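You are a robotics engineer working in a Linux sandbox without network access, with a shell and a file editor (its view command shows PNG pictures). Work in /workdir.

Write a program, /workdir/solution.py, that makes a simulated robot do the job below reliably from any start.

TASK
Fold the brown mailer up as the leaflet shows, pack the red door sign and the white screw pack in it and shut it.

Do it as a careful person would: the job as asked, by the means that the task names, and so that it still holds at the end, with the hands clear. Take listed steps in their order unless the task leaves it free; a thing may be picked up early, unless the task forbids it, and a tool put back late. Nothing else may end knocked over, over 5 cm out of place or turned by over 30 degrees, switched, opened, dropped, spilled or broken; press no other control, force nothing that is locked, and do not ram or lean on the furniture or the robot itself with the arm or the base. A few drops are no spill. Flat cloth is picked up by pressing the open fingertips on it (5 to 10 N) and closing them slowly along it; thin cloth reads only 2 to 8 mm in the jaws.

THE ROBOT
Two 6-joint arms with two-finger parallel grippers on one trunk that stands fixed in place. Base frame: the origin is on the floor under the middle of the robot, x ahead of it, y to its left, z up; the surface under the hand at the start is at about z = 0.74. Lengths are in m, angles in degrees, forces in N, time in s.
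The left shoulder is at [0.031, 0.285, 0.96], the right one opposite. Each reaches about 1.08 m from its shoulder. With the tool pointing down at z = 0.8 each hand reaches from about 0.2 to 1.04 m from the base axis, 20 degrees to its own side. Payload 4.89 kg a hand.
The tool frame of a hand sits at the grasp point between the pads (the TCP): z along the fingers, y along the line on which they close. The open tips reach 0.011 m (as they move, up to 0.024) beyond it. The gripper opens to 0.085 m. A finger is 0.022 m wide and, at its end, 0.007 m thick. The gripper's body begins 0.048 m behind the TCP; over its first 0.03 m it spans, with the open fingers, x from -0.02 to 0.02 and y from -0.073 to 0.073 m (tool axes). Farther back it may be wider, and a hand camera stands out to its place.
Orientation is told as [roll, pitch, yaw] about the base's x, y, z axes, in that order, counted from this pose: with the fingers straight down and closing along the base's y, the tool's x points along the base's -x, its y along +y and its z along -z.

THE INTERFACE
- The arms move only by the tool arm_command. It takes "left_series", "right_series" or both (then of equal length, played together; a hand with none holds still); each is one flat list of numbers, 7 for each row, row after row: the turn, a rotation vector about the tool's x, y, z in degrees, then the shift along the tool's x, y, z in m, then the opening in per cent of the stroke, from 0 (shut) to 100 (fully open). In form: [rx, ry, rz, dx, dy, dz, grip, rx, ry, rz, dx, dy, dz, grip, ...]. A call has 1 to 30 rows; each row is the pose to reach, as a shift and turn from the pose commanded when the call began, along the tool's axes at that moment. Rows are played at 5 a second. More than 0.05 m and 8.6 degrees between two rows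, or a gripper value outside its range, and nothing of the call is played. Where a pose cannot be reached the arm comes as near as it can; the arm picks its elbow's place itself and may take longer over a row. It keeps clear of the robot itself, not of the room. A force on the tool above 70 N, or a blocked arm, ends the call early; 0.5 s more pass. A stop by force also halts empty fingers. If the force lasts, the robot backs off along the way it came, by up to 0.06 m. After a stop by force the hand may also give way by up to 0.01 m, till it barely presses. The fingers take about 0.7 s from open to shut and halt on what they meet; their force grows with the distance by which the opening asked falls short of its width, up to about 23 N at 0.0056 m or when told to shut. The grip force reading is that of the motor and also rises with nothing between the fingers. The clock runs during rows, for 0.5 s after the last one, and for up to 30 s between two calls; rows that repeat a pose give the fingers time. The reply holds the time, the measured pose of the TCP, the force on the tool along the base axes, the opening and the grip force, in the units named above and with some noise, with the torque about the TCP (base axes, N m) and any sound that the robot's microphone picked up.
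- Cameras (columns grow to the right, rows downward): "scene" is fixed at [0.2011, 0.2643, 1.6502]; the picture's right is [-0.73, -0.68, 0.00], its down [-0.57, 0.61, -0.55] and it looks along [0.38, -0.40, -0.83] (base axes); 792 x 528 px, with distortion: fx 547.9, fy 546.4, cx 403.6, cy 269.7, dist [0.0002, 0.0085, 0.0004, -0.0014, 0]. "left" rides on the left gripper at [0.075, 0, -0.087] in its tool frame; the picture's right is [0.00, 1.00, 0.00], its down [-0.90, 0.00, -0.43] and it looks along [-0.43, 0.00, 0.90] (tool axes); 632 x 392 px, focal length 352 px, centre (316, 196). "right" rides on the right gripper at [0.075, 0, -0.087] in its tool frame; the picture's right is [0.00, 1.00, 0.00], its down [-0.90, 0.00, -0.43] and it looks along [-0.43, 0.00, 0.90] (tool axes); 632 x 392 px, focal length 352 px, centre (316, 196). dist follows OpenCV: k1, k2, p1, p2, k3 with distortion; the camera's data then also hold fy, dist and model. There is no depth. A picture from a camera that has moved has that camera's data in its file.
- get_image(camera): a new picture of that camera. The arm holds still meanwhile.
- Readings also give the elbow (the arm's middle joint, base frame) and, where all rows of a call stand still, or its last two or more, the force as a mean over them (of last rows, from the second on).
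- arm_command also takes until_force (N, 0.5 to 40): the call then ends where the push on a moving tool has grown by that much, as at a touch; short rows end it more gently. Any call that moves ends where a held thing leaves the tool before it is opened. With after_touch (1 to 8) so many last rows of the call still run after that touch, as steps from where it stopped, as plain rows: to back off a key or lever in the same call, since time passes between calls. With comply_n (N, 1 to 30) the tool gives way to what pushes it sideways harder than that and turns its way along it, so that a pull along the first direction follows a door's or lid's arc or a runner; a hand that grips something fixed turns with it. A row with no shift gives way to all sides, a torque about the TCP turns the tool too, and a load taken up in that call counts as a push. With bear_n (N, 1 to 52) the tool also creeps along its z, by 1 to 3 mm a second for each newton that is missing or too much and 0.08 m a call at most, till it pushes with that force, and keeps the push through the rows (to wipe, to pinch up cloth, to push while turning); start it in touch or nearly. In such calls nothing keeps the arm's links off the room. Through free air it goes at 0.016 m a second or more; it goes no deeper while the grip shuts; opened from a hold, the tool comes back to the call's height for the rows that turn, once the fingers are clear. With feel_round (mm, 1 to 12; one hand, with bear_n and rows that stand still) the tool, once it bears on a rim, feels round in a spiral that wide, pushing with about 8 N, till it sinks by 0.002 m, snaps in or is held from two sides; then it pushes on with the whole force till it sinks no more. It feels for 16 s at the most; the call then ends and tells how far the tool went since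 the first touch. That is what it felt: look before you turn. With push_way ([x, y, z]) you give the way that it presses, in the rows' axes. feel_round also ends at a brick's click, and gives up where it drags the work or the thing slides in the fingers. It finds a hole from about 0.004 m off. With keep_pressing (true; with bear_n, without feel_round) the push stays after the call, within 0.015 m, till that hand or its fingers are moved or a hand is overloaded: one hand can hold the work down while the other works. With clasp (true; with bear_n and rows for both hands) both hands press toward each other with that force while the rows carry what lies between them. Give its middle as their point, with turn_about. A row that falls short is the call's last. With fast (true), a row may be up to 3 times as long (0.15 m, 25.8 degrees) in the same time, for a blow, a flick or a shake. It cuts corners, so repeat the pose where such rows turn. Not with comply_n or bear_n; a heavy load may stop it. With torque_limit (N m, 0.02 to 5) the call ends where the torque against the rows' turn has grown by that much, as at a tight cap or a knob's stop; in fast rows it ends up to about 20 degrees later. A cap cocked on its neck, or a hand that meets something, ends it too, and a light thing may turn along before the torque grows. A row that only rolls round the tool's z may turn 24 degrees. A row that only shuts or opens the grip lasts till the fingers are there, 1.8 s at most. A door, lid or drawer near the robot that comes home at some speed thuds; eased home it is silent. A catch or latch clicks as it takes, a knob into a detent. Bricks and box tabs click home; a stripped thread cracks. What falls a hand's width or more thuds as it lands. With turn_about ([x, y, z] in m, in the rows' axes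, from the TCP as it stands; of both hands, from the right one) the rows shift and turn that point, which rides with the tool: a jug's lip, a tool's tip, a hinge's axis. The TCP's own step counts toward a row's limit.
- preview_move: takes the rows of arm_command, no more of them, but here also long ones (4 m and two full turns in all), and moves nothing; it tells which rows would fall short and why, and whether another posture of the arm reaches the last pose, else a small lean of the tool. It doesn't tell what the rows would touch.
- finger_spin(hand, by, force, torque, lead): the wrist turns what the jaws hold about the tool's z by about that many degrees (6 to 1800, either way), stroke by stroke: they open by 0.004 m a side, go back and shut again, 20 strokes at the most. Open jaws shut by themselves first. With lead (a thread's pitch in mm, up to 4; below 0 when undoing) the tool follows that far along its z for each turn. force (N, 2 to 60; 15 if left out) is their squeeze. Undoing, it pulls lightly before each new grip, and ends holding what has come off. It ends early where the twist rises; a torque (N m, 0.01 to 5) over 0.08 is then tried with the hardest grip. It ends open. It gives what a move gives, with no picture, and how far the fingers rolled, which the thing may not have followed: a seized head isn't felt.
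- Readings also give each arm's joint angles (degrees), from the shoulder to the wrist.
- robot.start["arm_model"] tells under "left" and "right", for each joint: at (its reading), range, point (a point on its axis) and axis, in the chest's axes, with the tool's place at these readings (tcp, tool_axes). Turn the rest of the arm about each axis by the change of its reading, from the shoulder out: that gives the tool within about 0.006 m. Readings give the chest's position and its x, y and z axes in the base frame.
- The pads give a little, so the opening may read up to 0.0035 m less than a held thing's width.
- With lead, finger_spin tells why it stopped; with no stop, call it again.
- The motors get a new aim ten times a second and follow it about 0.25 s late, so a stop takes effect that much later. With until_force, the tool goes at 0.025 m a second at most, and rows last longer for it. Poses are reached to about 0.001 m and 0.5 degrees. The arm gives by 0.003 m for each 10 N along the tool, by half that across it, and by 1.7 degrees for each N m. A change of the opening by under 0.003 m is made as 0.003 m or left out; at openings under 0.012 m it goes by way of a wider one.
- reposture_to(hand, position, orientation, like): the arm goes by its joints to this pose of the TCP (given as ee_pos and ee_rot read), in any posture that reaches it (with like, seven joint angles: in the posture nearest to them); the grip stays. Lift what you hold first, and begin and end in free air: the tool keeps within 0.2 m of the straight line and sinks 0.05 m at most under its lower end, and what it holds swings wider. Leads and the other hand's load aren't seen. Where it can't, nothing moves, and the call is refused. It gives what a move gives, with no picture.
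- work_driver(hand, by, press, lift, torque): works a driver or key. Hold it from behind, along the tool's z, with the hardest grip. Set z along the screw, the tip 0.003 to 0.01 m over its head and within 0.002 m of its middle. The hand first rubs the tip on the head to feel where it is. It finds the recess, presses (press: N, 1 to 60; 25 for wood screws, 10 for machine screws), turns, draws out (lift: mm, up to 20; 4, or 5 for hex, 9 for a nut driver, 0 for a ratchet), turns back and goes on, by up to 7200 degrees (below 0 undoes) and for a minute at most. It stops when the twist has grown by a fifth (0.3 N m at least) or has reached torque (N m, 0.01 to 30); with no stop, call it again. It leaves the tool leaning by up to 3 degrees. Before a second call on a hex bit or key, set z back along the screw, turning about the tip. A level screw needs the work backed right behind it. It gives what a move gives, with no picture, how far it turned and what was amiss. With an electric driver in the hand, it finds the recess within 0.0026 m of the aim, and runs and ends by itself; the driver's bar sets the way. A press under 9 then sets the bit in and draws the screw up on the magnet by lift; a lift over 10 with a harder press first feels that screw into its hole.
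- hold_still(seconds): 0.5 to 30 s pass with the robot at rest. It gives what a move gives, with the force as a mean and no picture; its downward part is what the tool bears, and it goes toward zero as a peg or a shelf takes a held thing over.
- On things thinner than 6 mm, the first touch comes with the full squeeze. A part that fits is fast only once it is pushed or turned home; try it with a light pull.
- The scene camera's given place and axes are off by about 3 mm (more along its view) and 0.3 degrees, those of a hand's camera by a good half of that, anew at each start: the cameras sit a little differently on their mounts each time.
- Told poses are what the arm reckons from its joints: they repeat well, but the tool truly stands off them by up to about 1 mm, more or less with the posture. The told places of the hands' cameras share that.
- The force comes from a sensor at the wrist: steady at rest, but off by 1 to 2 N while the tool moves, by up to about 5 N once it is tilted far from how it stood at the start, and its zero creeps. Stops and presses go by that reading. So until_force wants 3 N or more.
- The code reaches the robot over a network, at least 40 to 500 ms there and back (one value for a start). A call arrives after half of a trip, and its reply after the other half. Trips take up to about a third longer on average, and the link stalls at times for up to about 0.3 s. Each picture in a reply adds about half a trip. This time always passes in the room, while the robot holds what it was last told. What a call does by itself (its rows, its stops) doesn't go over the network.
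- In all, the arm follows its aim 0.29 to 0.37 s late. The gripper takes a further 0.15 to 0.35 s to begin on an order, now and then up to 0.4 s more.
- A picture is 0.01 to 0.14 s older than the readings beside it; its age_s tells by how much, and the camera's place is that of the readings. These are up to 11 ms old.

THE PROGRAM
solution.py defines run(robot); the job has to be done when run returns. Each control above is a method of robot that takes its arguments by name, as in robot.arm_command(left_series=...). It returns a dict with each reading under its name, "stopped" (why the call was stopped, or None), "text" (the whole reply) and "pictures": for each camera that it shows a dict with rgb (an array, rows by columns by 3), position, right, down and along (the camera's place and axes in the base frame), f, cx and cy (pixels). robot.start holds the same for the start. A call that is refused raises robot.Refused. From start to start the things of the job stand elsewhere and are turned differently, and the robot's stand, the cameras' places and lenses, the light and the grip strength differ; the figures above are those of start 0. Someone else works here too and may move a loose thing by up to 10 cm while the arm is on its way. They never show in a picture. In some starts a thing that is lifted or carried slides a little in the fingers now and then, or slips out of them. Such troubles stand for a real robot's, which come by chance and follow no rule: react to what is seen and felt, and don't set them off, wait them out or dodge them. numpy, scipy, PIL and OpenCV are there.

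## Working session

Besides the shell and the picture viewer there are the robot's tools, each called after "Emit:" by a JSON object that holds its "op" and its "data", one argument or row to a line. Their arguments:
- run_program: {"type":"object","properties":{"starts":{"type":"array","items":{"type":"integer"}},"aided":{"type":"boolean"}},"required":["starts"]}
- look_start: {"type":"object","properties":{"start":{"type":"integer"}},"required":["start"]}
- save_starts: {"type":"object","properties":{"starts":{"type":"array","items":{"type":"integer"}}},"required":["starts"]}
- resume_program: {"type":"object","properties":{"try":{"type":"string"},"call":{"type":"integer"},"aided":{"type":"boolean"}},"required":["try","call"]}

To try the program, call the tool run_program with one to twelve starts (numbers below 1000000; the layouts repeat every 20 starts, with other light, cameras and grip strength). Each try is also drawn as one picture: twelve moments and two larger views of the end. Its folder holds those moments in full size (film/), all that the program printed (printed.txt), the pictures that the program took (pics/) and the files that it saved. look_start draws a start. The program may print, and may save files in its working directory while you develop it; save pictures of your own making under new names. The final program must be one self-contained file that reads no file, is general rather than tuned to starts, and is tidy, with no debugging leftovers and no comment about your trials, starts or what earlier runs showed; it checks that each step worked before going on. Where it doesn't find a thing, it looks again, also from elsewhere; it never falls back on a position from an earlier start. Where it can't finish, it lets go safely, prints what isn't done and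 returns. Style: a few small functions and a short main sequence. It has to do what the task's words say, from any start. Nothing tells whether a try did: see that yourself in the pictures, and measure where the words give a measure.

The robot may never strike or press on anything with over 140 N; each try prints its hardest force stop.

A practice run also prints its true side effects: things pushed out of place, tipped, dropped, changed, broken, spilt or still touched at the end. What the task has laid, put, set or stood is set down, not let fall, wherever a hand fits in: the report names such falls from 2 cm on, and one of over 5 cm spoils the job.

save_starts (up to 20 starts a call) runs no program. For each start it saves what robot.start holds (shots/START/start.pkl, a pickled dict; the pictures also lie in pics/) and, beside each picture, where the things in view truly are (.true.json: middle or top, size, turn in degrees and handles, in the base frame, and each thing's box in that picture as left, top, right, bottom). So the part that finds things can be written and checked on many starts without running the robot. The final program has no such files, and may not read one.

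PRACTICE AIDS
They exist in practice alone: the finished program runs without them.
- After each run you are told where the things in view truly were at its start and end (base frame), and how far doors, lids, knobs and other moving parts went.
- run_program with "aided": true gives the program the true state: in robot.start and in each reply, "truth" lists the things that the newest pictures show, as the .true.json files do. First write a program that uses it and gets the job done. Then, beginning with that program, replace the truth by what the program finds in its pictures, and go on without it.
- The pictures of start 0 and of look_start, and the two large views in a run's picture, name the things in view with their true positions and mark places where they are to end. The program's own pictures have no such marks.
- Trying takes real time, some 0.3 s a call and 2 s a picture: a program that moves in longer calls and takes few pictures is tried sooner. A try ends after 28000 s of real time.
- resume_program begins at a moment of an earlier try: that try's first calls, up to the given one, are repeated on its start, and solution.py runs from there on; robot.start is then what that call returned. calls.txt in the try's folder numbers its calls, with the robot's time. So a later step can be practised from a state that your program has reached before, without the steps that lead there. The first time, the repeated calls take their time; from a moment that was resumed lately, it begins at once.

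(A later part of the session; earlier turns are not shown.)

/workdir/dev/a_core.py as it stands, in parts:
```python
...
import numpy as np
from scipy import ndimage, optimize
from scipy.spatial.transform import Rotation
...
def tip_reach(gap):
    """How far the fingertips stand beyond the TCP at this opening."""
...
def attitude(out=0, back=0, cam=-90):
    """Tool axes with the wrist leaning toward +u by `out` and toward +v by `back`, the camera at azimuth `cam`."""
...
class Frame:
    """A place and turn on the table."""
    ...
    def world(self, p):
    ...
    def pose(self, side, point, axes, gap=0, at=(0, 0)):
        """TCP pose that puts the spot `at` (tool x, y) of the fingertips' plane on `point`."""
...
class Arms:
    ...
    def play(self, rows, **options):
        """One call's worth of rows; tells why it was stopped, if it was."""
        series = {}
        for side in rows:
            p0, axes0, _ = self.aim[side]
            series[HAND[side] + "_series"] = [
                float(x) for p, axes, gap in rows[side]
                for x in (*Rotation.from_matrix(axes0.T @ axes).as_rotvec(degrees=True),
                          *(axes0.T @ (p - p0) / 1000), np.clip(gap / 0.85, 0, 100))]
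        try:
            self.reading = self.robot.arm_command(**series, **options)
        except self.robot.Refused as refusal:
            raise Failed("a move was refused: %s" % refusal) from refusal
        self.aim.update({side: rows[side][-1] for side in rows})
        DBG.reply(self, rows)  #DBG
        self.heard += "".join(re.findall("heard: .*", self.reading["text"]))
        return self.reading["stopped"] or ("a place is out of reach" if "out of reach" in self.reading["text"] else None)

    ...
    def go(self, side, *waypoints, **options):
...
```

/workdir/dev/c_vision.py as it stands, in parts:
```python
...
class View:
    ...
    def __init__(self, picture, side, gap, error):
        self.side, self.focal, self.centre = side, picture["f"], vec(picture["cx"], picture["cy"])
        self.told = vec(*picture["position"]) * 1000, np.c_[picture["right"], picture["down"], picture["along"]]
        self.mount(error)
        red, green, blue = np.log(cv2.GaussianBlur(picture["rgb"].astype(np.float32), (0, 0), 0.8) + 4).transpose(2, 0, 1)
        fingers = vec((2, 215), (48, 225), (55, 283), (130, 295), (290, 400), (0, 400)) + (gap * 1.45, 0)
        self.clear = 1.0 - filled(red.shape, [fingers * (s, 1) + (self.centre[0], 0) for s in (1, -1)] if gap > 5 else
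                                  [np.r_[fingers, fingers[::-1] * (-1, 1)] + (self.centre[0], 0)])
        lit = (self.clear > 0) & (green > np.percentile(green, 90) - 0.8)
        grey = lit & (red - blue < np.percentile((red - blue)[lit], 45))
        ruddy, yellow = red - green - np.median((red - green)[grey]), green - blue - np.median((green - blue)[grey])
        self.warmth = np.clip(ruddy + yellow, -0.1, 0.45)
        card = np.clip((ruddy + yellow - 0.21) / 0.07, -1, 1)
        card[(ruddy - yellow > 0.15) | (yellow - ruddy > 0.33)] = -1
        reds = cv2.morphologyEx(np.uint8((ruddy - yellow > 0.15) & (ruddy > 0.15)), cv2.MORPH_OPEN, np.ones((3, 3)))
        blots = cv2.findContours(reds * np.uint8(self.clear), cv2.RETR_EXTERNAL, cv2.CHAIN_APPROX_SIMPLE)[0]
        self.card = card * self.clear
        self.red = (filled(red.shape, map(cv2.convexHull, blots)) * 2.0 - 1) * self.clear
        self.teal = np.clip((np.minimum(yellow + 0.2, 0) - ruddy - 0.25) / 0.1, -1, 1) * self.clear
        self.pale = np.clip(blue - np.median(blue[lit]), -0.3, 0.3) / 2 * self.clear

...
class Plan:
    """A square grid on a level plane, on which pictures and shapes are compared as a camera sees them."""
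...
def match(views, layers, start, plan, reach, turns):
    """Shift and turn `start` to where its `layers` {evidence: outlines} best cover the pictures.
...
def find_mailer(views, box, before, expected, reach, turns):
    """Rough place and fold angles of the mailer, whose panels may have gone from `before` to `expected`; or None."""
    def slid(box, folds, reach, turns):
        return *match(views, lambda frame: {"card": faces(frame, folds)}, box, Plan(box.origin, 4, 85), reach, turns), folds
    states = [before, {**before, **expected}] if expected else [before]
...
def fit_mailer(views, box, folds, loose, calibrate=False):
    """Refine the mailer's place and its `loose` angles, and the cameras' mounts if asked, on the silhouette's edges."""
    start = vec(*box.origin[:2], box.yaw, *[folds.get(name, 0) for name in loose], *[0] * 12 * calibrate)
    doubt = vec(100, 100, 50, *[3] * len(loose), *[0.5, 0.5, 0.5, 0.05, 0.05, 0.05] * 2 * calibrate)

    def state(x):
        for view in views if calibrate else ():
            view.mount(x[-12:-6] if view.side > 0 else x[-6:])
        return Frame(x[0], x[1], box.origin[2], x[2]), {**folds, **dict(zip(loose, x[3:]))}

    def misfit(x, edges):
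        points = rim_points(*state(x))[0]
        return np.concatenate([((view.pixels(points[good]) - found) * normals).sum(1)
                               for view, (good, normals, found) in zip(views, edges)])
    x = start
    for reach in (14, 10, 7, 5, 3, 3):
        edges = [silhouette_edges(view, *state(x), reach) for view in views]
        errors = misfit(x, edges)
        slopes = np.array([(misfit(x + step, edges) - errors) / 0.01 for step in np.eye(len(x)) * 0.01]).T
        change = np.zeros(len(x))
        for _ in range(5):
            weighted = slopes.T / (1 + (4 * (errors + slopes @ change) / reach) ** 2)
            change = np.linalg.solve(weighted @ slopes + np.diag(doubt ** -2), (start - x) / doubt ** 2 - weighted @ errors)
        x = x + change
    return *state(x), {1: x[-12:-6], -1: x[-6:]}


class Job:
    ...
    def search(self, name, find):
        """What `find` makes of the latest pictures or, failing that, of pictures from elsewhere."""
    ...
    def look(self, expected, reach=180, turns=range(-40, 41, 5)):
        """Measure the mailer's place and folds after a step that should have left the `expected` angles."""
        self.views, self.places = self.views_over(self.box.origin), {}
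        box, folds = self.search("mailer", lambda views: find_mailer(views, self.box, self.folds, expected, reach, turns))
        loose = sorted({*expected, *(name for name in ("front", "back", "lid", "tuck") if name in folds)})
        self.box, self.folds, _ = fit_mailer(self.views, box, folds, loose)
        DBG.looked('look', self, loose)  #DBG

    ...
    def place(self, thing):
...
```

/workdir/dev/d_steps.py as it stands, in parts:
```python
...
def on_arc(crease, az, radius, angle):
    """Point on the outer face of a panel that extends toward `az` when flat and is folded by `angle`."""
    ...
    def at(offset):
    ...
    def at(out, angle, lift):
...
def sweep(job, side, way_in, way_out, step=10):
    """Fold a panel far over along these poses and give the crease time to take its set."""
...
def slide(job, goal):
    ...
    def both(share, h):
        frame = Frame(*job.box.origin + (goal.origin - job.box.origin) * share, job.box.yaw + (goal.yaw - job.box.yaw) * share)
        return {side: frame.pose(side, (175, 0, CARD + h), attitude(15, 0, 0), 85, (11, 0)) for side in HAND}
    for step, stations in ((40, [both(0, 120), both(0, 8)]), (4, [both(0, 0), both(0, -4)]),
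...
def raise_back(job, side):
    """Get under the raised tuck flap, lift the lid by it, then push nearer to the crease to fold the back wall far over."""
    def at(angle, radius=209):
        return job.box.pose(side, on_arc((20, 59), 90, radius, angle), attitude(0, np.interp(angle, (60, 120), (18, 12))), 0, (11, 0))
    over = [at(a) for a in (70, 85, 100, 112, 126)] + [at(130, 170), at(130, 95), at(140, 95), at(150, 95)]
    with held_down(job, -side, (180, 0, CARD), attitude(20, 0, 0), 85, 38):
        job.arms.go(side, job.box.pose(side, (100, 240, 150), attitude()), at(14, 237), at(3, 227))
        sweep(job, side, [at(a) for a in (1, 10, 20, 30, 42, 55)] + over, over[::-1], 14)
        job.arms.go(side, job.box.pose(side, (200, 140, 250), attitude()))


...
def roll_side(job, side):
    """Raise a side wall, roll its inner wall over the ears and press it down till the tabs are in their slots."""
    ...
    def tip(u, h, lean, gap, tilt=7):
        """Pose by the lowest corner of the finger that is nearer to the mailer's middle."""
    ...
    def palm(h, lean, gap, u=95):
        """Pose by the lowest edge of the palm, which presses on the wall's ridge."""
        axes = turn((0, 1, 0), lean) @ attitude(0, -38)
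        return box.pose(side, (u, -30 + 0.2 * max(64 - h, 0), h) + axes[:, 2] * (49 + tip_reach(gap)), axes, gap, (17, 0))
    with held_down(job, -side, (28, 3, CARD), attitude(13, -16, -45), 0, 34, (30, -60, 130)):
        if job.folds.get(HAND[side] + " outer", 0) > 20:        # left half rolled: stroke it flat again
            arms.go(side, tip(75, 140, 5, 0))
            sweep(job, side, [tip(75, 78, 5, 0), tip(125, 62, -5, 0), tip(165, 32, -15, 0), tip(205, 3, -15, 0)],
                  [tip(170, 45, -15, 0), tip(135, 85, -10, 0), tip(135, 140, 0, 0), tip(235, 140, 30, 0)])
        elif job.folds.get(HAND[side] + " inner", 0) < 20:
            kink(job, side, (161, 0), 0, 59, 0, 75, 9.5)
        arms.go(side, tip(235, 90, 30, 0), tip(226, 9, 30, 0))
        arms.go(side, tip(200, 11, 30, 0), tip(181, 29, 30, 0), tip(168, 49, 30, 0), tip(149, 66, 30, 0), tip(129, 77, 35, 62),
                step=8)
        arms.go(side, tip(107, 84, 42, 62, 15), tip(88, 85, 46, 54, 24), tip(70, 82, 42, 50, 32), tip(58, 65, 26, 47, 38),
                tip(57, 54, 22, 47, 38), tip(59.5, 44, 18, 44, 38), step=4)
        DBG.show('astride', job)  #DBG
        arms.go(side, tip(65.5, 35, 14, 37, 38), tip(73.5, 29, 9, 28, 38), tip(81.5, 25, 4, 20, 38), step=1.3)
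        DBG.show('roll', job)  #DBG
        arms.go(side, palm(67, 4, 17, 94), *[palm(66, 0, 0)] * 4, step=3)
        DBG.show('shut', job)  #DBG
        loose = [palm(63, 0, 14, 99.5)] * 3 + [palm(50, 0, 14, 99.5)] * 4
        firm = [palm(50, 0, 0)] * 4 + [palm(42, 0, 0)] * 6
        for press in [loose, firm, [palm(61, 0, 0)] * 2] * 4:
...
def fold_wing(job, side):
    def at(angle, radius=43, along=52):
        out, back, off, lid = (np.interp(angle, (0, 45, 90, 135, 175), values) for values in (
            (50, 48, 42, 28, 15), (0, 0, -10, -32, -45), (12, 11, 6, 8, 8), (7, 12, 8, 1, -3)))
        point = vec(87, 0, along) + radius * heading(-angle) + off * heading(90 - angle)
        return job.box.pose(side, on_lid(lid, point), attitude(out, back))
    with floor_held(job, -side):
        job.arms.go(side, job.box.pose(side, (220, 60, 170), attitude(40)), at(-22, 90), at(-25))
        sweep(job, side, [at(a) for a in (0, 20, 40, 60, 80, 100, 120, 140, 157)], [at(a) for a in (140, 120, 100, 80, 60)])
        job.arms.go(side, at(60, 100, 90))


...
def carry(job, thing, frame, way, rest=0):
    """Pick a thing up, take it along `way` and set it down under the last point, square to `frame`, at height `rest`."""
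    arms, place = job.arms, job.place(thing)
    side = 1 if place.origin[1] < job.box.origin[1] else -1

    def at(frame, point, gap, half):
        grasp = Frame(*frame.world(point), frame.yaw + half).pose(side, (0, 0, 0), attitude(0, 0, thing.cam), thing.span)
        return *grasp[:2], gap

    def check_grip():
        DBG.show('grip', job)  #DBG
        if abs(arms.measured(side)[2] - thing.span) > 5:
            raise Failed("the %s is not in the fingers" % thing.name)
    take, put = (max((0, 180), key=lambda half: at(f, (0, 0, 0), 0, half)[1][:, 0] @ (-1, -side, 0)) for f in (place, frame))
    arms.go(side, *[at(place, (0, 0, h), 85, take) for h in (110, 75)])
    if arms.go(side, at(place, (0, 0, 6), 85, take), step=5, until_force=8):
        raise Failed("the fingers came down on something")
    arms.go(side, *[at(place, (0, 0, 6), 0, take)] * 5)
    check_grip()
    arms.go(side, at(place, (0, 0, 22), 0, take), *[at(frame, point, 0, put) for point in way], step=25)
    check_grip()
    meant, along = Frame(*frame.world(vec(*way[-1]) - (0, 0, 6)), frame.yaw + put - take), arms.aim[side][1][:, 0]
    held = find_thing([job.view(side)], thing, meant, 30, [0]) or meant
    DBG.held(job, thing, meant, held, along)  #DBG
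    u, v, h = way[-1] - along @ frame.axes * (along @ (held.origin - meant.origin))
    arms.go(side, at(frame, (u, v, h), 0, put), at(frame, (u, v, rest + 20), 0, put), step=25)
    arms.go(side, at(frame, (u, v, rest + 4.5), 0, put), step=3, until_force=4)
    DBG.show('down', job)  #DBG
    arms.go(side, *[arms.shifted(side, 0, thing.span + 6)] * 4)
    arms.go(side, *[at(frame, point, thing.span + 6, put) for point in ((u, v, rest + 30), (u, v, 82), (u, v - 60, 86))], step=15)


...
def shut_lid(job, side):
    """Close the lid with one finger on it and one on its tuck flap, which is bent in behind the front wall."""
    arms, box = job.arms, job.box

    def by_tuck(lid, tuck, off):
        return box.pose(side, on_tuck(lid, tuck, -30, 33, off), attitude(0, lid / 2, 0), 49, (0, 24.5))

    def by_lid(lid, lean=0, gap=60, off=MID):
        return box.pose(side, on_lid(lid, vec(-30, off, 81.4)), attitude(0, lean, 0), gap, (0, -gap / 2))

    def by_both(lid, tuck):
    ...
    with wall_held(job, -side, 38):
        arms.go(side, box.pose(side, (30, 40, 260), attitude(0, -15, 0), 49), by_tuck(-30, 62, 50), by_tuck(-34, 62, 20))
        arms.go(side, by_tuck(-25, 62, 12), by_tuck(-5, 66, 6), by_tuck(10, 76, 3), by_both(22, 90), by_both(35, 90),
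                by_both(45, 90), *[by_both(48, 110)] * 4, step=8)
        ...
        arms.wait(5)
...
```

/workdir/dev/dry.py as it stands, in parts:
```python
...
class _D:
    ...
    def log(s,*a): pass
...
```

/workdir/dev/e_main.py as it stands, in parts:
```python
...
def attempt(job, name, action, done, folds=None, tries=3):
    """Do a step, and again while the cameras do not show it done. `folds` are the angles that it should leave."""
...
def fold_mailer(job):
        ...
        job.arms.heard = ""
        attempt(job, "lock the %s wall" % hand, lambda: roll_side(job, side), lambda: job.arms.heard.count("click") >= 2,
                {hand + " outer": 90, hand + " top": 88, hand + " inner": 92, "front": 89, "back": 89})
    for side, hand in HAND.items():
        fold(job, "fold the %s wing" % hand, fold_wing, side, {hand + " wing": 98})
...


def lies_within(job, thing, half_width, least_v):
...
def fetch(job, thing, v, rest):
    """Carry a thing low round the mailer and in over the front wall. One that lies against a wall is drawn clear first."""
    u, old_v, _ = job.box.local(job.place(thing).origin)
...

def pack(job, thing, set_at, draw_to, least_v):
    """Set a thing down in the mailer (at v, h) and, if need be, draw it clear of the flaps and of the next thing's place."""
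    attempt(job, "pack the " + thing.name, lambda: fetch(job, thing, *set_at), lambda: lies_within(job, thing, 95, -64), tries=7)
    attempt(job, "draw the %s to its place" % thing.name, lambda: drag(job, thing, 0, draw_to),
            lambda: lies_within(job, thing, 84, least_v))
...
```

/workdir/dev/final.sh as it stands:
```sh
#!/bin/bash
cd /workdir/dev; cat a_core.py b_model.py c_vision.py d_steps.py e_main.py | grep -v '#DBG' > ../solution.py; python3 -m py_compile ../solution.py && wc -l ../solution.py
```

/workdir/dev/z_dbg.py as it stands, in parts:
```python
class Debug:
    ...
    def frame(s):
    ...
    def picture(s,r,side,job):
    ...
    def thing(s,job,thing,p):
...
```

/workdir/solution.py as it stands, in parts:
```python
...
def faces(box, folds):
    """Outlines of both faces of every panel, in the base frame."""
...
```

```bash
cd /workdir/dev; cp ../solution.py before_wrap.py
python3 - <<'E'
def sub(f, a, b):
    s=open(f).read(); assert s.count(a)==1,(f,a,s.count(a)); open(f,'w').write(s.replace(a,b))
A,C,D,E='a_core.py','c_vision.py','d_steps.py','e_main.py'
sub(A,'from scipy import ndimage, optimize','from scipy import ndimage')
sub(A,'''        return self.reading["stopped"] or ("a place is out of reach" if "out of reach" in self.reading["text"] else None)''',
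'''        fell_short = "out of reach" in self.reading["text"]
        return self.reading["stopped"] or ("a place is out of reach" if fell_short else None)''')
sub(C,'''        red, green, blue = np.log(cv2.GaussianBlur(picture["rgb"].astype(np.float32), (0, 0), 0.8) + 4).transpose(2, 0, 1)''',
'''        smooth = cv2.GaussianBlur(picture["rgb"].astype(np.float32), (0, 0), 0.8)
        red, green, blue = np.log(smooth + 4).transpose(2, 0, 1)''')
sub(C,'''        return *match(views, lambda frame: {"card": faces(frame, folds)}, box, Plan(box.origin, 4, 85), reach, turns), folds''',
'''        plan = Plan(box.origin, 4, 85)
        return *match(views, lambda frame: {"card": faces(frame, folds)}, box, plan, reach, turns), folds''')
sub(C,'''            change = np.linalg.solve(weighted @ slopes + np.diag(doubt ** -2), (start - x) / doubt ** 2 - weighted @ errors)''',
'''            change = np.linalg.solve(weighted @ slopes + np.diag(doubt ** -2),
                                     (start - x) / doubt ** 2 - weighted @ errors)''')
sub(C,'''        box, folds = self.search("mailer", lambda views: find_mailer(views, self.box, self.folds, expected, reach, turns))''',
'''        box, folds = self.search(
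            "mailer", lambda views: find_mailer(views, self.box, self.folds, expected, reach, turns))''')
sub(D,'''        frame = Frame(*job.box.origin + (goal.origin - job.box.origin) * share, job.box.yaw + (goal.yaw - job.box.yaw) * share)''',
'''        frame = Frame(*job.box.origin + (goal.origin - job.box.origin) * share,
                      job.box.yaw + (goal.yaw - job.box.yaw) * share)''')
sub(D,'''"""Get under the raised tuck flap, lift the lid by it, then push nearer to the crease to fold the back wall far over."""''',
'''"""Get under the raised tuck flap, lift the lid by it, then push nearer the crease to fold the back far over."""''')
sub(D,'''        return job.box.pose(side, on_arc((20, 59), 90, radius, angle), attitude(0, np.interp(angle, (60, 120), (18, 12))), 0, (11, 0))''',
'''        lean = attitude(0, np.interp(angle, (60, 120), (18, 12)))
        return job.box.pose(side, on_arc((20, 59), 90, radius, angle), lean, 0, (11, 0))''')
sub(D,'''        return box.pose(side, (u, -30 + 0.2 * max(64 - h, 0), h) + axes[:, 2] * (49 + tip_reach(gap)), axes, gap, (17, 0))''',
'''        edge = u, -30 + 0.2 * max(64 - h, 0), h
        return box.pose(side, edge + axes[:, 2] * (49 + tip_reach(gap)), axes, gap, (17, 0))''')
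sub(D,'''        arms.go(side, tip(200, 11, 30, 0), tip(181, 29, 30, 0), tip(168, 49, 30, 0), tip(149, 66, 30, 0), tip(129, 77, 35, 62),
                step=8)''',
'''        arms.go(side, tip(200, 11, 30, 0), tip(181, 29, 30, 0), tip(168, 49, 30, 0), tip(149, 66, 30, 0),
                tip(129, 77, 35, 62), step=8)''')
sub(D,'''        arms.go(side, tip(107, 84, 42, 62, 15), tip(88, 85, 46, 54, 24), tip(70, 82, 42, 50, 32), tip(58, 65, 26, 47, 38),
                tip(57, 54, 22, 47, 38), tip(59.5, 44, 18, 44, 38), step=4)''',
'''        arms.go(side, tip(107, 84, 42, 62, 15), tip(88, 85, 46, 54, 24), tip(70, 82, 42, 50, 32),
                tip(58, 65, 26, 47, 38), tip(57, 54, 22, 47, 38), tip(59.5, 44, 18, 44, 38), step=4)''')
sub(D,'''        sweep(job, side, [at(a) for a in (0, 20, 40, 60, 80, 100, 120, 140, 157)], [at(a) for a in (140, 120, 100, 80, 60)])''',
'''        sweep(job, side, [at(a) for a in (0, 20, 40, 60, 80, 100, 120, 140, 157)],
              [at(a) for a in (140, 120, 100, 80, 60)])''')
sub(D,'''"""Pick a thing up, take it along `way` and set it down under the last point, square to `frame`, at height `rest`."""''',
'''"""Pick a thing up, take it along `way` in `frame` and set it down square under the last point at height `rest`."""''')
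sub(D,'''        grasp = Frame(*frame.world(point), frame.yaw + half).pose(side, (0, 0, 0), attitude(0, 0, thing.cam), thing.span)
        return *grasp[:2], gap''',
'''        middle = Frame(*frame.world(point), frame.yaw + half)
        return *middle.pose(side, (0, 0, 0), attitude(0, 0, thing.cam), thing.span)[:2], gap''')
sub(D,'''    take, put = (max((0, 180), key=lambda half: at(f, (0, 0, 0), 0, half)[1][:, 0] @ (-1, -side, 0)) for f in (place, frame))''',
'''    take, put = (max((0, 180), key=lambda half: at(f, (0, 0, 0), 0, half)[1][:, 0] @ (-1, -side, 0))
                 for f in (place, frame))''')
sub(D,'''    arms.go(side, *[at(frame, point, thing.span + 6, put) for point in ((u, v, rest + 30), (u, v, 82), (u, v - 60, 86))], step=15)''',
'''    way_out = (u, v, rest + 30), (u, v, 82), (u, v - 60, 86)
    arms.go(side, *[at(frame, point, thing.span + 6, put) for point in way_out], step=15)''')
sub(D,'''        arms.go(side, box.pose(side, (30, 40, 260), attitude(0, -15, 0), 49), by_tuck(-30, 62, 50), by_tuck(-34, 62, 20))''',
'''        arms.go(side, box.pose(side, (30, 40, 260), attitude(0, -15, 0), 49),
                by_tuck(-30, 62, 50), by_tuck(-34, 62, 20))''')
sub(E,'''        attempt(job, "lock the %s wall" % hand, lambda: roll_side(job, side), lambda: job.arms.heard.count("click") >= 2,
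''','''        attempt(job, "lock the %s wall" % hand, lambda: roll_side(job, side),
                lambda: job.arms.heard.count("click") >= 2,
''')
sub(E,'''"""Carry a thing low round the mailer and in over the front wall. One that lies against a wall is drawn clear first."""''',
'''"""Carry a thing low round the mailer and in over the front wall. One that lies by a wall is drawn clear first."""''')
sub(E,'''"""Set a thing down in the mailer (at v, h) and, if need be, draw it clear of the flaps and of the next thing's place."""''',
'''"""Set a thing down in the mailer (at v, h) and, if need be, draw it clear of the flaps and of the other thing."""''')
sub(E,'''    attempt(job, "pack the " + thing.name, lambda: fetch(job, thing, *set_at), lambda: lies_within(job, thing, 95, -64), tries=7)''',
'''    attempt(job, "pack the " + thing.name, lambda: fetch(job, thing, *set_at),
            lambda: lies_within(job, thing, 95, -64), tries=7)''')
E
./final.sh; awk 'length>120{print FILENAME":"FNR": "length": "$0}' ../solution.py; diff before_wrap.py ../solution.py | grep -c '^[<>]'; cat t12.py | head -40; ls; ls /workdir | head -100
```

```text
857 ../solution.py
64
import dry; from dry import *
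load('c_vision.py','d_steps.py','e_main.py'); from dry import *
for k in ('picture','held','thing','looked','extra'): setattr(type(ns['DBG']),k,lambda *a:None)
ns['push_until']=lambda job,side,way,force,reach,step:(job.arms.go(side,job.arms.shifted(side,way*(d:=(12 if reach>20 else 2) if way[2]<-.5 else 4))),d)[1]
ns['find_thing']=lambda *a:None
MockArms.force=lambda s,side:vec(0,0,0); src=open('d_steps.py').read().replace('felt = (free','felt = push + 2 + 0 * (free').replace('< force / 2','< -1'); keep=ns['push_until']; exec(compile(src,'d_steps.py','exec'),ns); ns['push_until']=keep; globals().update(ns)
MockJob.view=lambda s,side:None; MockJob.views_over=Job.views_over; MockJob.place=lambda s,t:s.places[t]
def park(J): J.views_over(J.box.origin)
def D(fn,*a,**k): J.do(fn,*a,**k); park(J)
what=sys.argv[1]; x,y=map(float,sys.argv[2:4]); J=MockJob(x,y); sd=1 if y<0 else -1
J.arms.quiet=True; park(J); J.arms.quiet=False
if what=='back':
    J.views_over(J.box.origin,(150, 60, 340), attitude(8, 0, 0)); J.views_over(J.box.origin,(170,30,190),attitude(10,0,-45)); park(J)
    for X in (520,420,620):
        for u in (380,185): J.views_over((X,0,740),(u,20,305))
    park(J)
    D(lift_tuck,sd,moving=('tuck',),then={'tuck':30})
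    D(raise_back,sd,moving=('tuck','lid','back','left wing','right wing'),then={'back':81,'lid':10})
else:
    J.folds={'back':78,'lid':10,'tuck':27}; J.arms.quiet=what=='pack'
    D(raise_front,sd,moving=('front',),then={'front':85})
    for s in (1,-1): D(fold_ears,s,moving=(HAND[s]+' front ear',HAND[s]+' back ear'),then={HAND[s]+' front ear':87,HAND[s]+' back ear':87})
    for s in (1,-1): D(roll_side,s,moving=[HAND[s]+n for n in(' outer',' top',' inner',' front ear',' back ear')],then={HAND[s]+n:90 for n in(' outer',' top',' inner')})
    J.folds.update(back=89,front=89,lid=7)
    for s in (1,-1): D(fold_wing,s,moving=(HAND[s]+' wing',),then={HAND[s]+' wing':95})
    D(fold_tuck,-1,moving=('tuck','lid'),then={'tuck':58,'lid':-24}); J.arms.quiet=False
    J.places={SIGN:Frame(502,y+350,740,66),PACK:Frame(503,y-300,740,-127)}
    for t,(v,h) in ((SIGN,(1,11)),(PACK,(-26,CARD))): D(fetch,t,v,h)
    for p,yaw in (((-50,-127,0),-90),((-50,-90,0),-90),((30,-145,0),-90),((135,0,0),0),((-135,-20,0),0),((-190,-20,0),-90),((190,30,0),0)):
        print(p); J.places[SIGN]=Frame(*J.box.world(p),yaw); D(fetch,SIGN,1,11)
    for t,p,v in ((SIGN,(0,1,0),30),(SIGN,(20,-28,0),30),(PACK,(-50,-37,0),-22),(PACK,(50,-37,0),-22)):
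        J.places[t]=Frame(*J.box.world(p),-90); D(drag,t,0,v)
    D(shut_lid,-1,moving=('tuck','lid','left wing','right wing'),then={'lid':90,'tuck':90})
a_core.py
a_core_045.py
b_model.py
before_wrap.py
c_vision.py
c_vision_045.py
check.py
d_steps.py
d_steps_045.py
d_steps_v1.py
d_try.py
dry.py
e1.py
e_main.py
e_main_045.py
final.sh
held.png
keep053
lg.sh
lib0.py
lib1.py
m_truth.py
mk.sh
mkres.py
o1.txt
o2.txt
r1.py
r2.py
r3.py
r4.py
r5.py
r6.py
r7.py
r8.py
rect.py
res.py
sm.sh
t1.py
t10.py
t11.py
t12.py
t13.py
t14.py
t15.py
t16.py
t17.py
t18.py
t2.py
t3.py
t4.py
t5.py
t6.py
t7.py
t8.py
t9.py
tmp_a.py
tmp_b.py
two.png
v1.py
v2.py
vis0.py
vis1.py
vis2.py
vis3.py
vis4.py
vis5.py
z_dbg.py
__pycache__
dev
pics
runs
shots
solution.py
start0
```

```bash
cd /workdir/dev; timeout 300 python3 t12.py pack 520 -20 2>&1 | tail -15
```

```text
   <lambda>:4<drag:290 l:front/link 4@0/1
   drag:292<do:55 l:front/link 5@0/14
   held_down:41<__exit__:148 r:right outer/pad 0@0/5; r:right outer/holder 3@0/5; r:right top/pad 0@0/5; r:right top/holder 2@0/5; r:right inner/pad 0@0/5
      [19 s]
drag 0 -22
   held_down:29<__enter__:141 l:left outer/pad 0@2/4; l:left top/pad 0@2/4; l:left inner/pad 0@3/4; l:left outer/holder 1@3/4; l:left top/holder 1@3/4; l:left front ear/pad 5@3/4
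   <lambda>:4<drag:290 r:front/link 4@0/1
   drag:292<do:55 r:front/link 5@0/14
   held_down:41<__exit__:148 l:left outer/pad 0@0/5; l:left outer/holder 3@0/5; l:left top/pad 0@0/5; l:left top/holder 2@0/5; l:left inner/pad 0@0/5
      [19 s]
shut_lid -1
   held_down:29<__enter__:141 r:right outer/pad 0@2/6; r:right top/pad 0@2/6; r:right inner/pad 0@3/6; r:right outer/holder 0@4/6; r:right top/holder 1@3/6; r:right front ear/pad 0@5/6; r:right front ear/holder 1@5/6
   shut_lid:317<do:55 l:front/pad 6@0/11
   held_down:41<__exit__:148 r:right outer/pad 0@0/5; r:right outer/holder 3@0/5; r:right top/pad 0@0/5; r:right top/holder 2@0/5; r:right inner/pad 0@0/5
      [33 s]
```

Emit:
{"op": "run_program", "data": {
  "starts": [100,101,102,103,104,105,106,107,108,109]
}}

```text
start 100: the program ran to its end; ended at 739 s after 304 calls; force stops 0; side effects: none; picture: runs/054_start100/film.png
truly, at the start (base frame, m): brown mailer middle [0.547, -0.054, 0.741], turned -127.0 degrees; red door sign middle [0.582, 0.224, 0.748], turned 154.0 degrees; brown mailer inside top [0.551, -0.056, 0.743], turned -127.0 degrees; white screw pack middle [0.614, -0.355, 0.748], turned -103.0 degrees; brown mailer right back ear middle [0.545, -0.203, 0.741], turned to 0.0 degrees (shut 90.0, open 0.0); brown mailer right wall top middle [0.451, -0.183, 0.741], turned to 0.0 degrees (shut 90.0, open 0.0); brown mailer right inner wall middle [0.432, -0.209, 0.741], turned to 0.0 degrees (shut 90.0, open 0.0); brown mailer right outer wall middle [0.471, -0.156, 0.741], turned to -0.0 degrees (shut 90.0, open 0.0); brown mailer right lid wing middle [0.624, -0.246, 0.741], turned to 0.0 degrees (shut 90.0, open 0.0); brown mailer left inner wall middle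 [0.662, 0.102, 0.741], turned to 0.0 degrees (shut 90.0, open 0.0); brown mailer left wall top middle [0.643, 0.076, 0.741], turned to 0.0 degrees (shut 90.0, open 0.0); brown mailer left front ear middle [0.549, 0.096, 0.741], turned to -0.0 degrees (shut 90.0, open 0.0); brown mailer back wall middle [0.618, -0.106, 0.741], turned to -0.0 degrees (shut 90.0, open 0.0); brown mailer right front ear middle [0.405, -0.099, 0.741], turned to -0.0 degrees (shut 90.0, open 0.0); brown mailer left outer wall middle [0.624, 0.049, 0.741], turned to -0.0 degrees (shut 90.0, open 0.0); brown mailer lid middle [0.688, -0.158, 0.741], turned to -0.0 degrees (shut 90.0, open 0.0)
truly, at the end (base frame, m): brown mailer right wall top middle [0.535, -0.185, 0.801], turned to 86.4 degrees (shut 90.0, open 0.0); brown mailer left wall top middle [0.534, 0.005, 0.801], turned to 81.7 degrees (shut 90.0, open 0.0); brown mailer right lid wing middle [0.535, -0.175, 0.777], turned to 95.4 degrees (shut 90.0, open 0.0); brown mailer left lid wing middle [0.534, -0.005, 0.777], turned to 94.9 degrees (shut 90.0, open 0.0); brown mailer right outer wall middle [0.535, -0.189, 0.771], turned to 89.5 degrees (shut 90.0, open 0.0); brown mailer left outer wall middle [0.534, 0.008, 0.771], turned to 89.6 degrees (shut 90.0, open 0.0); brown mailer right inner wall middle [0.535, -0.182, 0.772], turned to 92.9 degrees (shut 90.0, open 0.0); brown mailer left inner wall middle [0.534, 0.001, 0.772], turned to 97.5 degrees (shut 90.0, open 0.0); brown mailer lid middle [0.535, -0.09, 0.798], turned to 91.1 degrees (shut 90.0, open 0.0); brown mailer back wall middle [0.593, -0.09, 0.771], turned to 91.2 degrees (shut 90.0, open 0.0); brown mailer front wall middle [0.475, -0.09, 0.771],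 turned to 89.2 degrees (shut 90.0, open 0.0); brown mailer tuck flap middle [0.478, -0.09, 0.77], turned to 88.5 degrees (shut 90.0, open 0.0)
truly, parts that move: brown mailer right back ear turns from 90 (shut) to 0 (open) degrees: 0 at the start, -12.1 to 147.1 on the way, 89.5 at the end; brown mailer right wall top turns from 90 (shut) to 0 (open) degrees: 0 at the start, -1.1 to 86.9 on the way, 86.4 at the end; brown mailer right inner wall turns from 90 (shut) to 0 (open) degrees: 0 at the start, 0 to 123.7 on the way, 92.9 at the end; brown mailer right outer wall turns from 90 (shut) to 0 (open) degrees: -0 at the start, -0.1 to 90.5 on the way, 89.5 at the end; brown mailer right lid wing turns from 90 (shut) to 0 (open) degrees: 0 at the start, 0 to 161.7 on the way, 95.4 at the end; brown mailer left inner wall turns from 90 (shut) to 0 (open) degrees: 0 at the start, 0 to 135.8 on the way, 97.5 at the end; brown mailer left wall top turns from 90 (shut) to 0 (open) degrees: 0 at the start, -1.2 to 83.5 on the way, 81.7 at the end; brown mailer left front ear turns from 90 (shut) to 0 (open) degrees: -0 at the start, -22.2 to 149.2 on the way, 89.5 at the end
pack the door sign: the door sign is not in the fingers

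start 101: the program ran to its end; ended at 655 s after 278 calls; force stops 0; side effects: none; picture: runs/054_start101/film.png
truly, at the start (base frame, m): brown mailer middle [0.466, -0.037, 0.741], turned -136.0 degrees; red door sign middle [0.542, 0.272, 0.748], turned -4.0 degrees; brown mailer inside top [0.469, -0.04, 0.743], turned -136.0 degrees; white screw pack middle [0.502, -0.352, 0.748], turned -97.0 degrees; brown mailer tuck flap middle [0.645, -0.224, 0.741], turned to -0.0 degrees (shut 90.0, open 0.0); brown mailer right lid wing middle [0.51, -0.24, 0.741], turned to 0.0 degrees (shut 90.0, open 0.0); brown mailer lid middle [0.588, -0.164, 0.741], turned to -0.0 degrees (shut 90.0, open 0.0); brown mailer left inner wall middle [0.606, 0.096, 0.741], turned to 0.0 degrees (shut 90.0, open 0.0); brown mailer right back ear middle [0.439, -0.184, 0.741], turned to 0.0 degrees (shut 90.0, open 0.0); brown mailer back wall middle [0.528, -0.101, 0.741], turned to -0.0 degrees (shut 90.0, open 0.0); brown mailer left wall top middle [0.583, 0.074, 0.741], turned to 0.0 degrees (shut 90.0, open 0.0); brown mailer left lid wing middle [0.667, -0.09, 0.741], turned to 0.0 degrees (shut 90.0, open 0.0); brown mailer left outer wall middle [0.559, 0.051, 0.741], turned to -0.0 degrees (shut 90.0, open 0.0); mailer leaflet middle [0.879, -0.185, 0.873], turned -72.0 degrees; brown mailer left front ear middle [0.493, 0.11, 0.741], turned to -0.0 degrees (shut 90.0, open 0.0); brown mailer right outer wall middle [0.374, -0.126, 0.741], turned to -0.0 degrees (shut 90.0, open 0.0)
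truly, at the end (base frame, m): brown mailer left wall top middle [0.53, 0.057, 0.801], turned to 83.5 degrees (shut 90.0, open 0.0); brown mailer right wall top middle [0.531, -0.133, 0.801], turned to 84.8 degrees (shut 90.0, open 0.0); brown mailer left lid wing middle [0.53, 0.047, 0.777], turned to 95.2 degrees (shut 90.0, open 0.0); brown mailer left outer wall middle [0.53, 0.06, 0.771], turned to 89.6 degrees (shut 90.0, open 0.0); brown mailer right lid wing middle [0.531, -0.123, 0.776], turned to 94.8 degrees (shut 90.0, open 0.0); brown mailer left inner wall middle [0.53, 0.053, 0.772], turned to 95.7 degrees (shut 90.0, open 0.0); brown mailer right outer wall middle [0.531, -0.137, 0.771], turned to 89.5 degrees (shut 90.0, open 0.0); brown mailer right inner wall middle [0.531, -0.129, 0.772], turned to 94.5 degrees (shut 90.0, open 0.0); brown mailer lid middle [0.531, -0.038, 0.798], turned to 91.1 degrees (shut 90.0, open 0.0); brown mailer back wall middle [0.589, -0.038, 0.771], turned to 91.2 degrees (shut 90.0, open 0.0); brown mailer front wall middle [0.471, -0.038, 0.771], turned to 89.2 degrees (shut 90.0, open 0.0); brown mailer tuck flap middle [0.474, -0.038, 0.77], turned to 88.5 degrees (shut 90.0, open 0.0); mailer leaflet middle [0.885, -0.184, 0.873], turned -73.0 degrees
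truly, parts that move: brown mailer tuck flap turns from 90 (shut) to 0 (open) degrees: -0 at the start, -0 to 108.2 on the way, 88.5 at the end; brown mailer right lid wing turns from 90 (shut) to 0 (open) degrees: 0 at the start, 0 to 161 on the way, 94.8 at the end; brown mailer lid turns from 90 (shut) to 0 (open) degrees: -0 at the start, -47.8 to 91.1 on the way, 91.1 at the end; brown mailer left inner wall turns from 90 (shut) to 0 (open) degrees: 0 at the start, 0 to 136.7 on the way, 95.7 at the end; brown mailer right back ear turns from 90 (shut) to 0 (open) degrees: 0 at the start, -12.4 to 148.5 on the way, 89.5 at the end; brown mailer back wall turns from 90 (shut) to 0 (open) degrees: -0 at the start, -0 to 141.9 on the way, 91.2 at the end; brown mailer left wall top turns from 90 (shut) to 0 (open) degrees: 0 at the start, -1.3 to 85 on the way, 83.5 at the end; brown mailer left lid wing turns from 90 (shut) to 0 (open) degrees: 0 at the start, 0 to 161.4 on the way, 95.2 at the end

start 102: the program ran to its end; ended at 719 s after 276 calls; force stops 0; side effects: none; picture: runs/054_start102/film.png
truly, at the start (base frame, m): brown mailer middle [0.431, 0.129, 0.741], turned -91.0 degrees; red door sign middle [0.552, 0.435, 0.748], turned 73.0 degrees; brown mailer inside top [0.435, 0.129, 0.743], turned -91.0 degrees; white screw pack middle [0.508, -0.239, 0.748], turned -94.0 degrees; brown mailer right lid wing middle [0.606, 0.019, 0.741], turned to 0.0 degrees (shut 90.0, open 0.0); brown mailer left lid wing middle [0.608, 0.236, 0.741], turned to 0.0 degrees (shut 90.0, open 0.0); brown mailer left back ear middle [0.519, 0.25, 0.741], turned to 0.0 degrees (shut 90.0, open 0.0); brown mailer right back ear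 middle [0.517, 0.007, 0.741], turned to 0.0 degrees (shut 90.0, open 0.0); brown mailer left inner wall middle [0.433, 0.323, 0.741], turned to 0.0 degrees (shut 90.0, open 0.0); brown mailer left wall top middle [0.432, 0.29, 0.741], turned to 0.0 degrees (shut 90.0, open 0.0); mailer leaflet middle [0.92, 0.036, 0.873], turned -105.0 degrees; brown mailer right inner wall middle [0.429, -0.064, 0.741], turned to 0.0 degrees (shut 90.0, open 0.0); brown mailer right wall top middle [0.429, -0.031, 0.741], turned to 0.0 degrees (shut 90.0, open 0.0); brown mailer left outer wall middle [0.432, 0.257, 0.741], turned to -0.0 degrees (shut 90.0, open 0.0); brown mailer tuck flap middle [0.689, 0.127, 0.741], turned to -0.0 degrees (shut 90.0, open 0.0); brown mailer lid middle [0.606, 0.128, 0.741], turned to -0.0 degrees (shut 90.0, open 0.0)
truly, at the end (base frame, m): brown mailer left wall top middle [0.533, 0.18, 0.801], turned to 81.2 degrees (shut 90.0, open 0.0); brown mailer right wall top middle [0.531, -0.011, 0.801], turned to 82.7 degrees (shut 90.0, open 0.0); brown mailer left lid wing middle [0.533, 0.17, 0.777], turned to 94.6 degrees (shut 90.0, open 0.0); brown mailer right lid wing middle [0.531, 0.0, 0.777], turned to 95.6 degrees (shut 90.0, open 0.0); brown mailer left outer wall middle [0.533, 0.183, 0.771], turned to 89.6 degrees (shut 90.0, open 0.0); brown mailer right outer wall middle [0.531, -0.014, 0.771], turned to 89.6 degrees (shut 90.0, open 0.0); brown mailer left inner wall middle [0.533, 0.176, 0.773], turned to 98.0 degrees (shut 90.0, open 0.0); brown mailer right inner wall middle [0.531, -0.007, 0.772], turned to 96.5 degrees (shut 90.0, open 0.0); brown mailer lid middle [0.532, 0.085, 0.798], turned to 91.2 degrees (shut 90.0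, open 0.0); brown mailer back wall middle [0.59, 0.084, 0.771], turned to 91.1 degrees (shut 90.0, open 0.0); brown mailer front wall middle [0.473, 0.085, 0.771], turned to 89.3 degrees (shut 90.0, open 0.0); brown mailer tuck flap middle [0.476, 0.085, 0.77], turned to 88.3 degrees (shut 90.0, open 0.0)
truly, parts that move: brown mailer right lid wing turns from 90 (shut) to 0 (open) degrees: 0 at the start, 0 to 162.5 on the way, 95.6 at the end; brown mailer left lid wing turns from 90 (shut) to 0 (open) degrees: 0 at the start, 0 to 161 on the way, 94.6 at the end; brown mailer left back ear turns from 90 (shut) to 0 (open) degrees: 0 at the start, -12.1 to 147.3 on the way, 89.5 at the end; brown mailer right back ear turns from 90 (shut) to 0 (open) degrees: 0 at the start, -12.1 to 147.8 on the way, 89.5 at the end; brown mailer left inner wall turns from 90 (shut) to 0 (open) degrees: 0 at the start, 0 to 135.1 on the way, 98 at the end; brown mailer left wall top turns from 90 (shut) to 0 (open) degrees: 0 at the start, -1.1 to 82.6 on the way, 81.2 at the end; brown mailer right inner wall turns from 90 (shut) to 0 (open) degrees: 0 at the start, 0 to 122.8 on the way, 96.5 at the end; brown mailer right wall top turns from 90 (shut) to 0 (open) degrees: 0 at the start, -1.2 to 84.2 on the way, 82.7 at the end

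start 103: the program ran to its end; ended at 652 s after 272 calls; force stops 0; side effects: none; picture: runs/054_start103/film.png
truly, at the start (base frame, m): brown mailer middle [0.486, -0.085, 0.741], turned -88.0 degrees; red door sign middle [0.502, 0.289, 0.748], turned 66.0 degrees; brown mailer inside top [0.49, -0.085, 0.743], turned -88.0 degrees; white screw pack middle [0.503, -0.363, 0.748], turned -127.0 degrees; brown mailer right back ear middle [0.577, -0.203, 0.741], turned to 0.0 degrees (shut 90.0, open 0.0); brown mailer right inner wall middle [0.491, -0.278, 0.741], turned to 0.0 degrees (shut 90.0, open 0.0); brown mailer right wall top middle [0.49, -0.245, 0.741], turned to 0.0 degrees (shut 90.0, open 0.0); brown mailer right lid wing middle [0.666, -0.188, 0.741], turned to 0.0 degrees (shut 90.0, open 0.0); brown mailer right outer wall middle [0.49, -0.213, 0.741], turned to -0.0 degrees (shut 90.0, open 0.0); brown mailer right front ear middle [0.402, -0.208, 0.741], turned to -0.0 degrees (shut 90.0, open 0.0); brown mailer back wall middle [0.575, -0.082, 0.741], turned to -0.0 degrees (shut 90.0, open 0.0); brown mailer lid middle [0.661, -0.08, 0.741], turned to -0.0 degrees (shut 90.0, open 0.0); brown mailer left back ear middle [0.57, 0.039, 0.741], turned to 0.0 degrees (shut 90.0, open 0.0); brown mailer left lid wing middle [0.66, 0.029, 0.741], turned to 0.0 degrees (shut 90.0, open 0.0); brown mailer left inner wall middle [0.481, 0.108, 0.741], turned to 0.0 degrees (shut 90.0, open 0.0); brown mailer left wall top middle [0.482, 0.076, 0.741], turned to 0.0 degrees (shut 90.0, open 0.0)
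truly, at the end (base frame, m): brown mailer left wall top middle [0.537, 0.042, 0.801], turned to 83.0 degrees (shut 90.0, open 0.0); brown mailer right wall top middle [0.537, -0.149, 0.801], turned to 90.2 degrees (shut 90.0, open 0.0); brown mailer left lid wing middle [0.537, 0.032, 0.777], turned to 94.1 degrees (shut 90.0, open 0.0); brown mailer right lid wing middle [0.537, -0.139, 0.776], turned to 94.5 degrees (shut 90.0, open 0.0); brown mailer left outer wall middle [0.537, 0.045, 0.771], turned to 89.6 degrees (shut 90.0, open 0.0); brown mailer right outer wall middle [0.537, -0.152, 0.771], turned to 89.5 degrees (shut 90.0, open 0.0); brown mailer left inner wall middle [0.537, 0.038, 0.772], turned to 96.2 degrees (shut 90.0, open 0.0); brown mailer right inner wall middle [0.537, -0.145, 0.771], turned to 89.1 degrees (shut 90.0, open 0.0); brown mailer lid middle [0.537, -0.054, 0.798], turned to 91.0 degrees (shut 90.0, open 0.0); brown mailer back wall middle [0.595, -0.053, 0.771], turned to 91.2 degrees (shut 90.0, open 0.0); brown mailer front wall middle [0.478, -0.054, 0.771], turned to 89.2 degrees (shut 90.0, open 0.0); brown mailer tuck flap middle [0.481, -0.054, 0.77], turned to 88.5 degrees (shut 90.0, open 0.0)
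truly, parts that move: brown mailer right back ear turns from 90 (shut) to 0 (open) degrees: 0 at the start, -12.2 to 144.9 on the way, 89.5 at the end; brown mailer right inner wall turns from 90 (shut) to 0 (open) degrees: 0 at the start, 0 to 123.7 on the way, 89.1 at the end; brown mailer right wall top turns from 90 (shut) to 0 (open) degrees: 0 at the start, -1.2 to 90.8 on the way, 90.2 at the end; brown mailer right lid wing turns from 90 (shut) to 0 (open) degrees: 0 at the start, 0 to 160.4 on the way, 94.5 at the end; brown mailer right outer wall turns from 90 (shut) to 0 (open) degrees: -0 at the start, -0.1 to 90.5 on the way, 89.5 at the end; brown mailer right front ear turns from 90 (shut) to 0 (open) degrees: -0 at the start, -24.8 to 151.2 on the way, 89.5 at the end; brown mailer back wall turns from 90 (shut) to 0 (open) degrees: -0 at the start, -0 to 141.8 on the way, 91.2 at the end; brown mailer lid turns from 90 (shut) to 0 (open) degrees: -0 at the start, -48.1 to 91 on the way, 91 at the end

start 104: the program ran to its end; ended at 671 s after 276 calls; force stops 0; side effects: none; picture: runs/054_start104/film.png
truly, at the start (base frame, m): brown mailer middle [0.56, 0.063, 0.741], turned -64.0 degrees; red door sign middle [0.586, 0.369, 0.748], turned 134.0 degrees; brown mailer inside top [0.563, 0.065, 0.743], turned -64.0 degrees; white screw pack middle [0.591, -0.281, 0.748], turned -63.0 degrees; brown mailer right inner wall middle [0.643, -0.111, 0.741], turned to 0.0 degrees (shut 90.0, open 0.0); brown mailer left back ear middle [0.586, 0.21, 0.741], turned to 0.0 degrees (shut 90.0, open 0.0); brown mailer right wall top middle [0.629, -0.082, 0.741], turned to 0.0 degrees (shut 90.0, open 0.0); brown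 mailer right front ear middle [0.534, -0.084, 0.741], turned to -0.0 degrees (shut 90.0, open 0.0); brown mailer left lid wing middle [0.672, 0.238, 0.741], turned to 0.0 degrees (shut 90.0, open 0.0); brown mailer right outer wall middle [0.615, -0.052, 0.741], turned to -0.0 degrees (shut 90.0, open 0.0); brown mailer left wall top middle [0.49, 0.208, 0.741], turned to 0.0 degrees (shut 90.0, open 0.0); brown mailer left inner wall middle [0.476, 0.237, 0.741], turned to 0.0 degrees (shut 90.0, open 0.0); brown mailer left outer wall middle [0.505, 0.179, 0.741], turned to -0.0 degrees (shut 90.0, open 0.0); brown mailer back wall middle [0.64, 0.102, 0.741], turned to -0.0 degrees (shut 90.0, open 0.0); brown mailer lid middle [0.718, 0.139, 0.741], turned to -0.0 degrees (shut 90.0, open 0.0); brown mailer right back ear middle [0.691, -0.008, 0.741], turned to 0.0 degrees (shut 90.0, open 0.0)
truly, at the end (base frame, m): brown mailer right wall top middle [0.536, -0.062, 0.801], turned to 82.5 degrees (shut 90.0, open 0.0); brown mailer left wall top middle [0.538, 0.128, 0.801], turned to 81.4 degrees (shut 90.0, open 0.0); brown mailer right lid wing middle [0.536, -0.052, 0.776], turned to 94.2 degrees (shut 90.0, open 0.0); brown mailer left lid wing middle [0.538, 0.118, 0.776], turned to 94.2 degrees (shut 90.0, open 0.0); brown mailer right outer wall middle [0.536, -0.065, 0.771], turned to 89.6 degrees (shut 90.0, open 0.0); brown mailer left outer wall middle [0.538, 0.132, 0.771], turned to 89.6 degrees (shut 90.0, open 0.0); brown mailer right inner wall middle [0.536, -0.058, 0.772], turned to 96.8 degrees (shut 90.0, open 0.0); brown mailer left inner wall middle [0.538, 0.124, 0.773], turned to 97.8 degrees (shut 90.0, open 0.0); brown mailer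 lid middle [0.537, 0.033, 0.798], turned to 91.2 degrees (shut 90.0, open 0.0); brown mailer back wall middle [0.595, 0.032, 0.771], turned to 91.1 degrees (shut 90.0, open 0.0); brown mailer front wall middle [0.477, 0.034, 0.771], turned to 89.3 degrees (shut 90.0, open 0.0); brown mailer tuck flap middle [0.48, 0.034, 0.77], turned to 88.4 degrees (shut 90.0, open 0.0)
truly, parts that move: brown mailer right inner wall turns from 90 (shut) to 0 (open) degrees: 0 at the start, 0 to 123.7 on the way, 96.8 at the end; brown mailer left back ear turns from 90 (shut) to 0 (open) degrees: 0 at the start, -12.4 to 145.3 on the way, 89.5 at the end; brown mailer right wall top turns from 90 (shut) to 0 (open) degrees: 0 at the start, -1.2 to 83.3 on the way, 82.5 at the end; brown mailer right front ear turns from 90 (shut) to 0 (open) degrees: -0 at the start, -24.4 to 150.4 on the way, 89.5 at the end; brown mailer left lid wing turns from 90 (shut) to 0 (open) degrees: 0 at the start, 0 to 159.9 on the way, 94.2 at the end; brown mailer right outer wall turns from 90 (shut) to 0 (open) degrees: -0 at the start, -0.1 to 90.4 on the way, 89.6 at the end; brown mailer left wall top turns from 90 (shut) to 0 (open) degrees: 0 at the start, -1.1 to 82.6 on the way, 81.4 at the end; brown mailer left inner wall turns from 90 (shut) to 0 (open) degrees: 0 at the start, 0 to 136.2 on the way, 97.8 at the end

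start 105: the program ran to its end; ended at 642 s after 278 calls; force stops 0; side effects: none; picture: runs/054_start105/film.png
truly, at the start (base frame, m): brown mailer middle [0.555, -0.154, 0.741], turned -67.0 degrees; red door sign middle [0.582, 0.217, 0.748], turned -175.0 degrees; brown mailer inside top [0.559, -0.153, 0.743], turned -67.0 degrees; white screw pack middle [0.609, -0.422, 0.748], turned -75.0 degrees; brown mailer left inner wall middle [0.48, 0.024, 0.741], turned to 0.0 degrees (shut 90.0, open 0.0); brown mailer left back ear middle [0.589, -0.009, 0.741], turned to 0.0 degrees (shut 90.0, open 0.0); brown mailer left wall top middle [0.493, -0.006, 0.741], turned to 0.0 degrees (shut 90.0, open 0.0); brown mailer left outer wall middle [0.505, -0.036, 0.741], turned to -0.0 degrees (shut 90.0, open 0.0); brown mailer left lid wing middle [0.676, 0.014, 0.741], turned to 0.0 degrees (shut 90.0, open 0.0); brown mailer right front ear middle [0.522, -0.3, 0.741], turned to -0.0 degrees (shut 90.0, open 0.0); brown mailer right inner wall middle [0.63, -0.332, 0.741], turned to 0.0 degrees (shut 90.0, open 0.0); brown mailer right wall top middle [0.617, -0.303, 0.741], turned to 0.0 degrees (shut 90.0, open 0.0); brown mailer right outer wall middle [0.605, -0.272, 0.741], turned to -0.0 degrees (shut 90.0, open 0.0); brown mailer left front ear middle [0.428, -0.077, 0.741], turned to -0.0 degrees (shut 90.0, open 0.0); brown mailer back wall middle [0.637, -0.12, 0.741], turned to -0.0 degrees (shut 90.0, open 0.0); brown mailer right back ear middle [0.682, -0.232, 0.741], turned to 0.0 degrees (shut 90.0, open 0.0)
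truly, at the end (base frame, m): brown mailer left wall top middle [0.541, -0.001, 0.801], turned to 88.8 degrees (shut 90.0, open 0.0); brown mailer right wall top middle [0.542, -0.192, 0.801], turned to 85.3 degrees (shut 90.0, open 0.0); brown mailer left lid wing middle [0.541, -0.011, 0.777], turned to 94.7 degrees (shut 90.0, open 0.0); brown mailer left outer wall middle [0.541, 0.002, 0.771], turned to 89.5 degrees (shut 90.0, open 0.0); brown mailer right lid wing middle [0.541, -0.182, 0.776], turned to 94.1 degrees (shut 90.0, open 0.0); brown mailer left inner wall middle [0.541, -0.005, 0.772], turned to 90.5 degrees (shut 90.0, open 0.0); brown mailer right outer wall middle [0.542, -0.195, 0.771], turned to 89.5 degrees (shut 90.0, open 0.0); brown mailer right inner wall middle [0.541, -0.188, 0.772], turned to 93.9 degrees (shut 90.0, open 0.0); brown mailer lid middle [0.541, -0.097, 0.798], turned to 91.0 degrees (shut 90.0, open 0.0); brown mailer back wall middle [0.599, -0.096, 0.771], turned to 91.3 degrees (shut 90.0, open 0.0); brown mailer front wall middle [0.482, -0.097, 0.771], turned to 89.1 degrees (shut 90.0, open 0.0); brown mailer tuck flap middle [0.485, -0.097, 0.77], turned to 88.5 degrees (shut 90.0, open 0.0)
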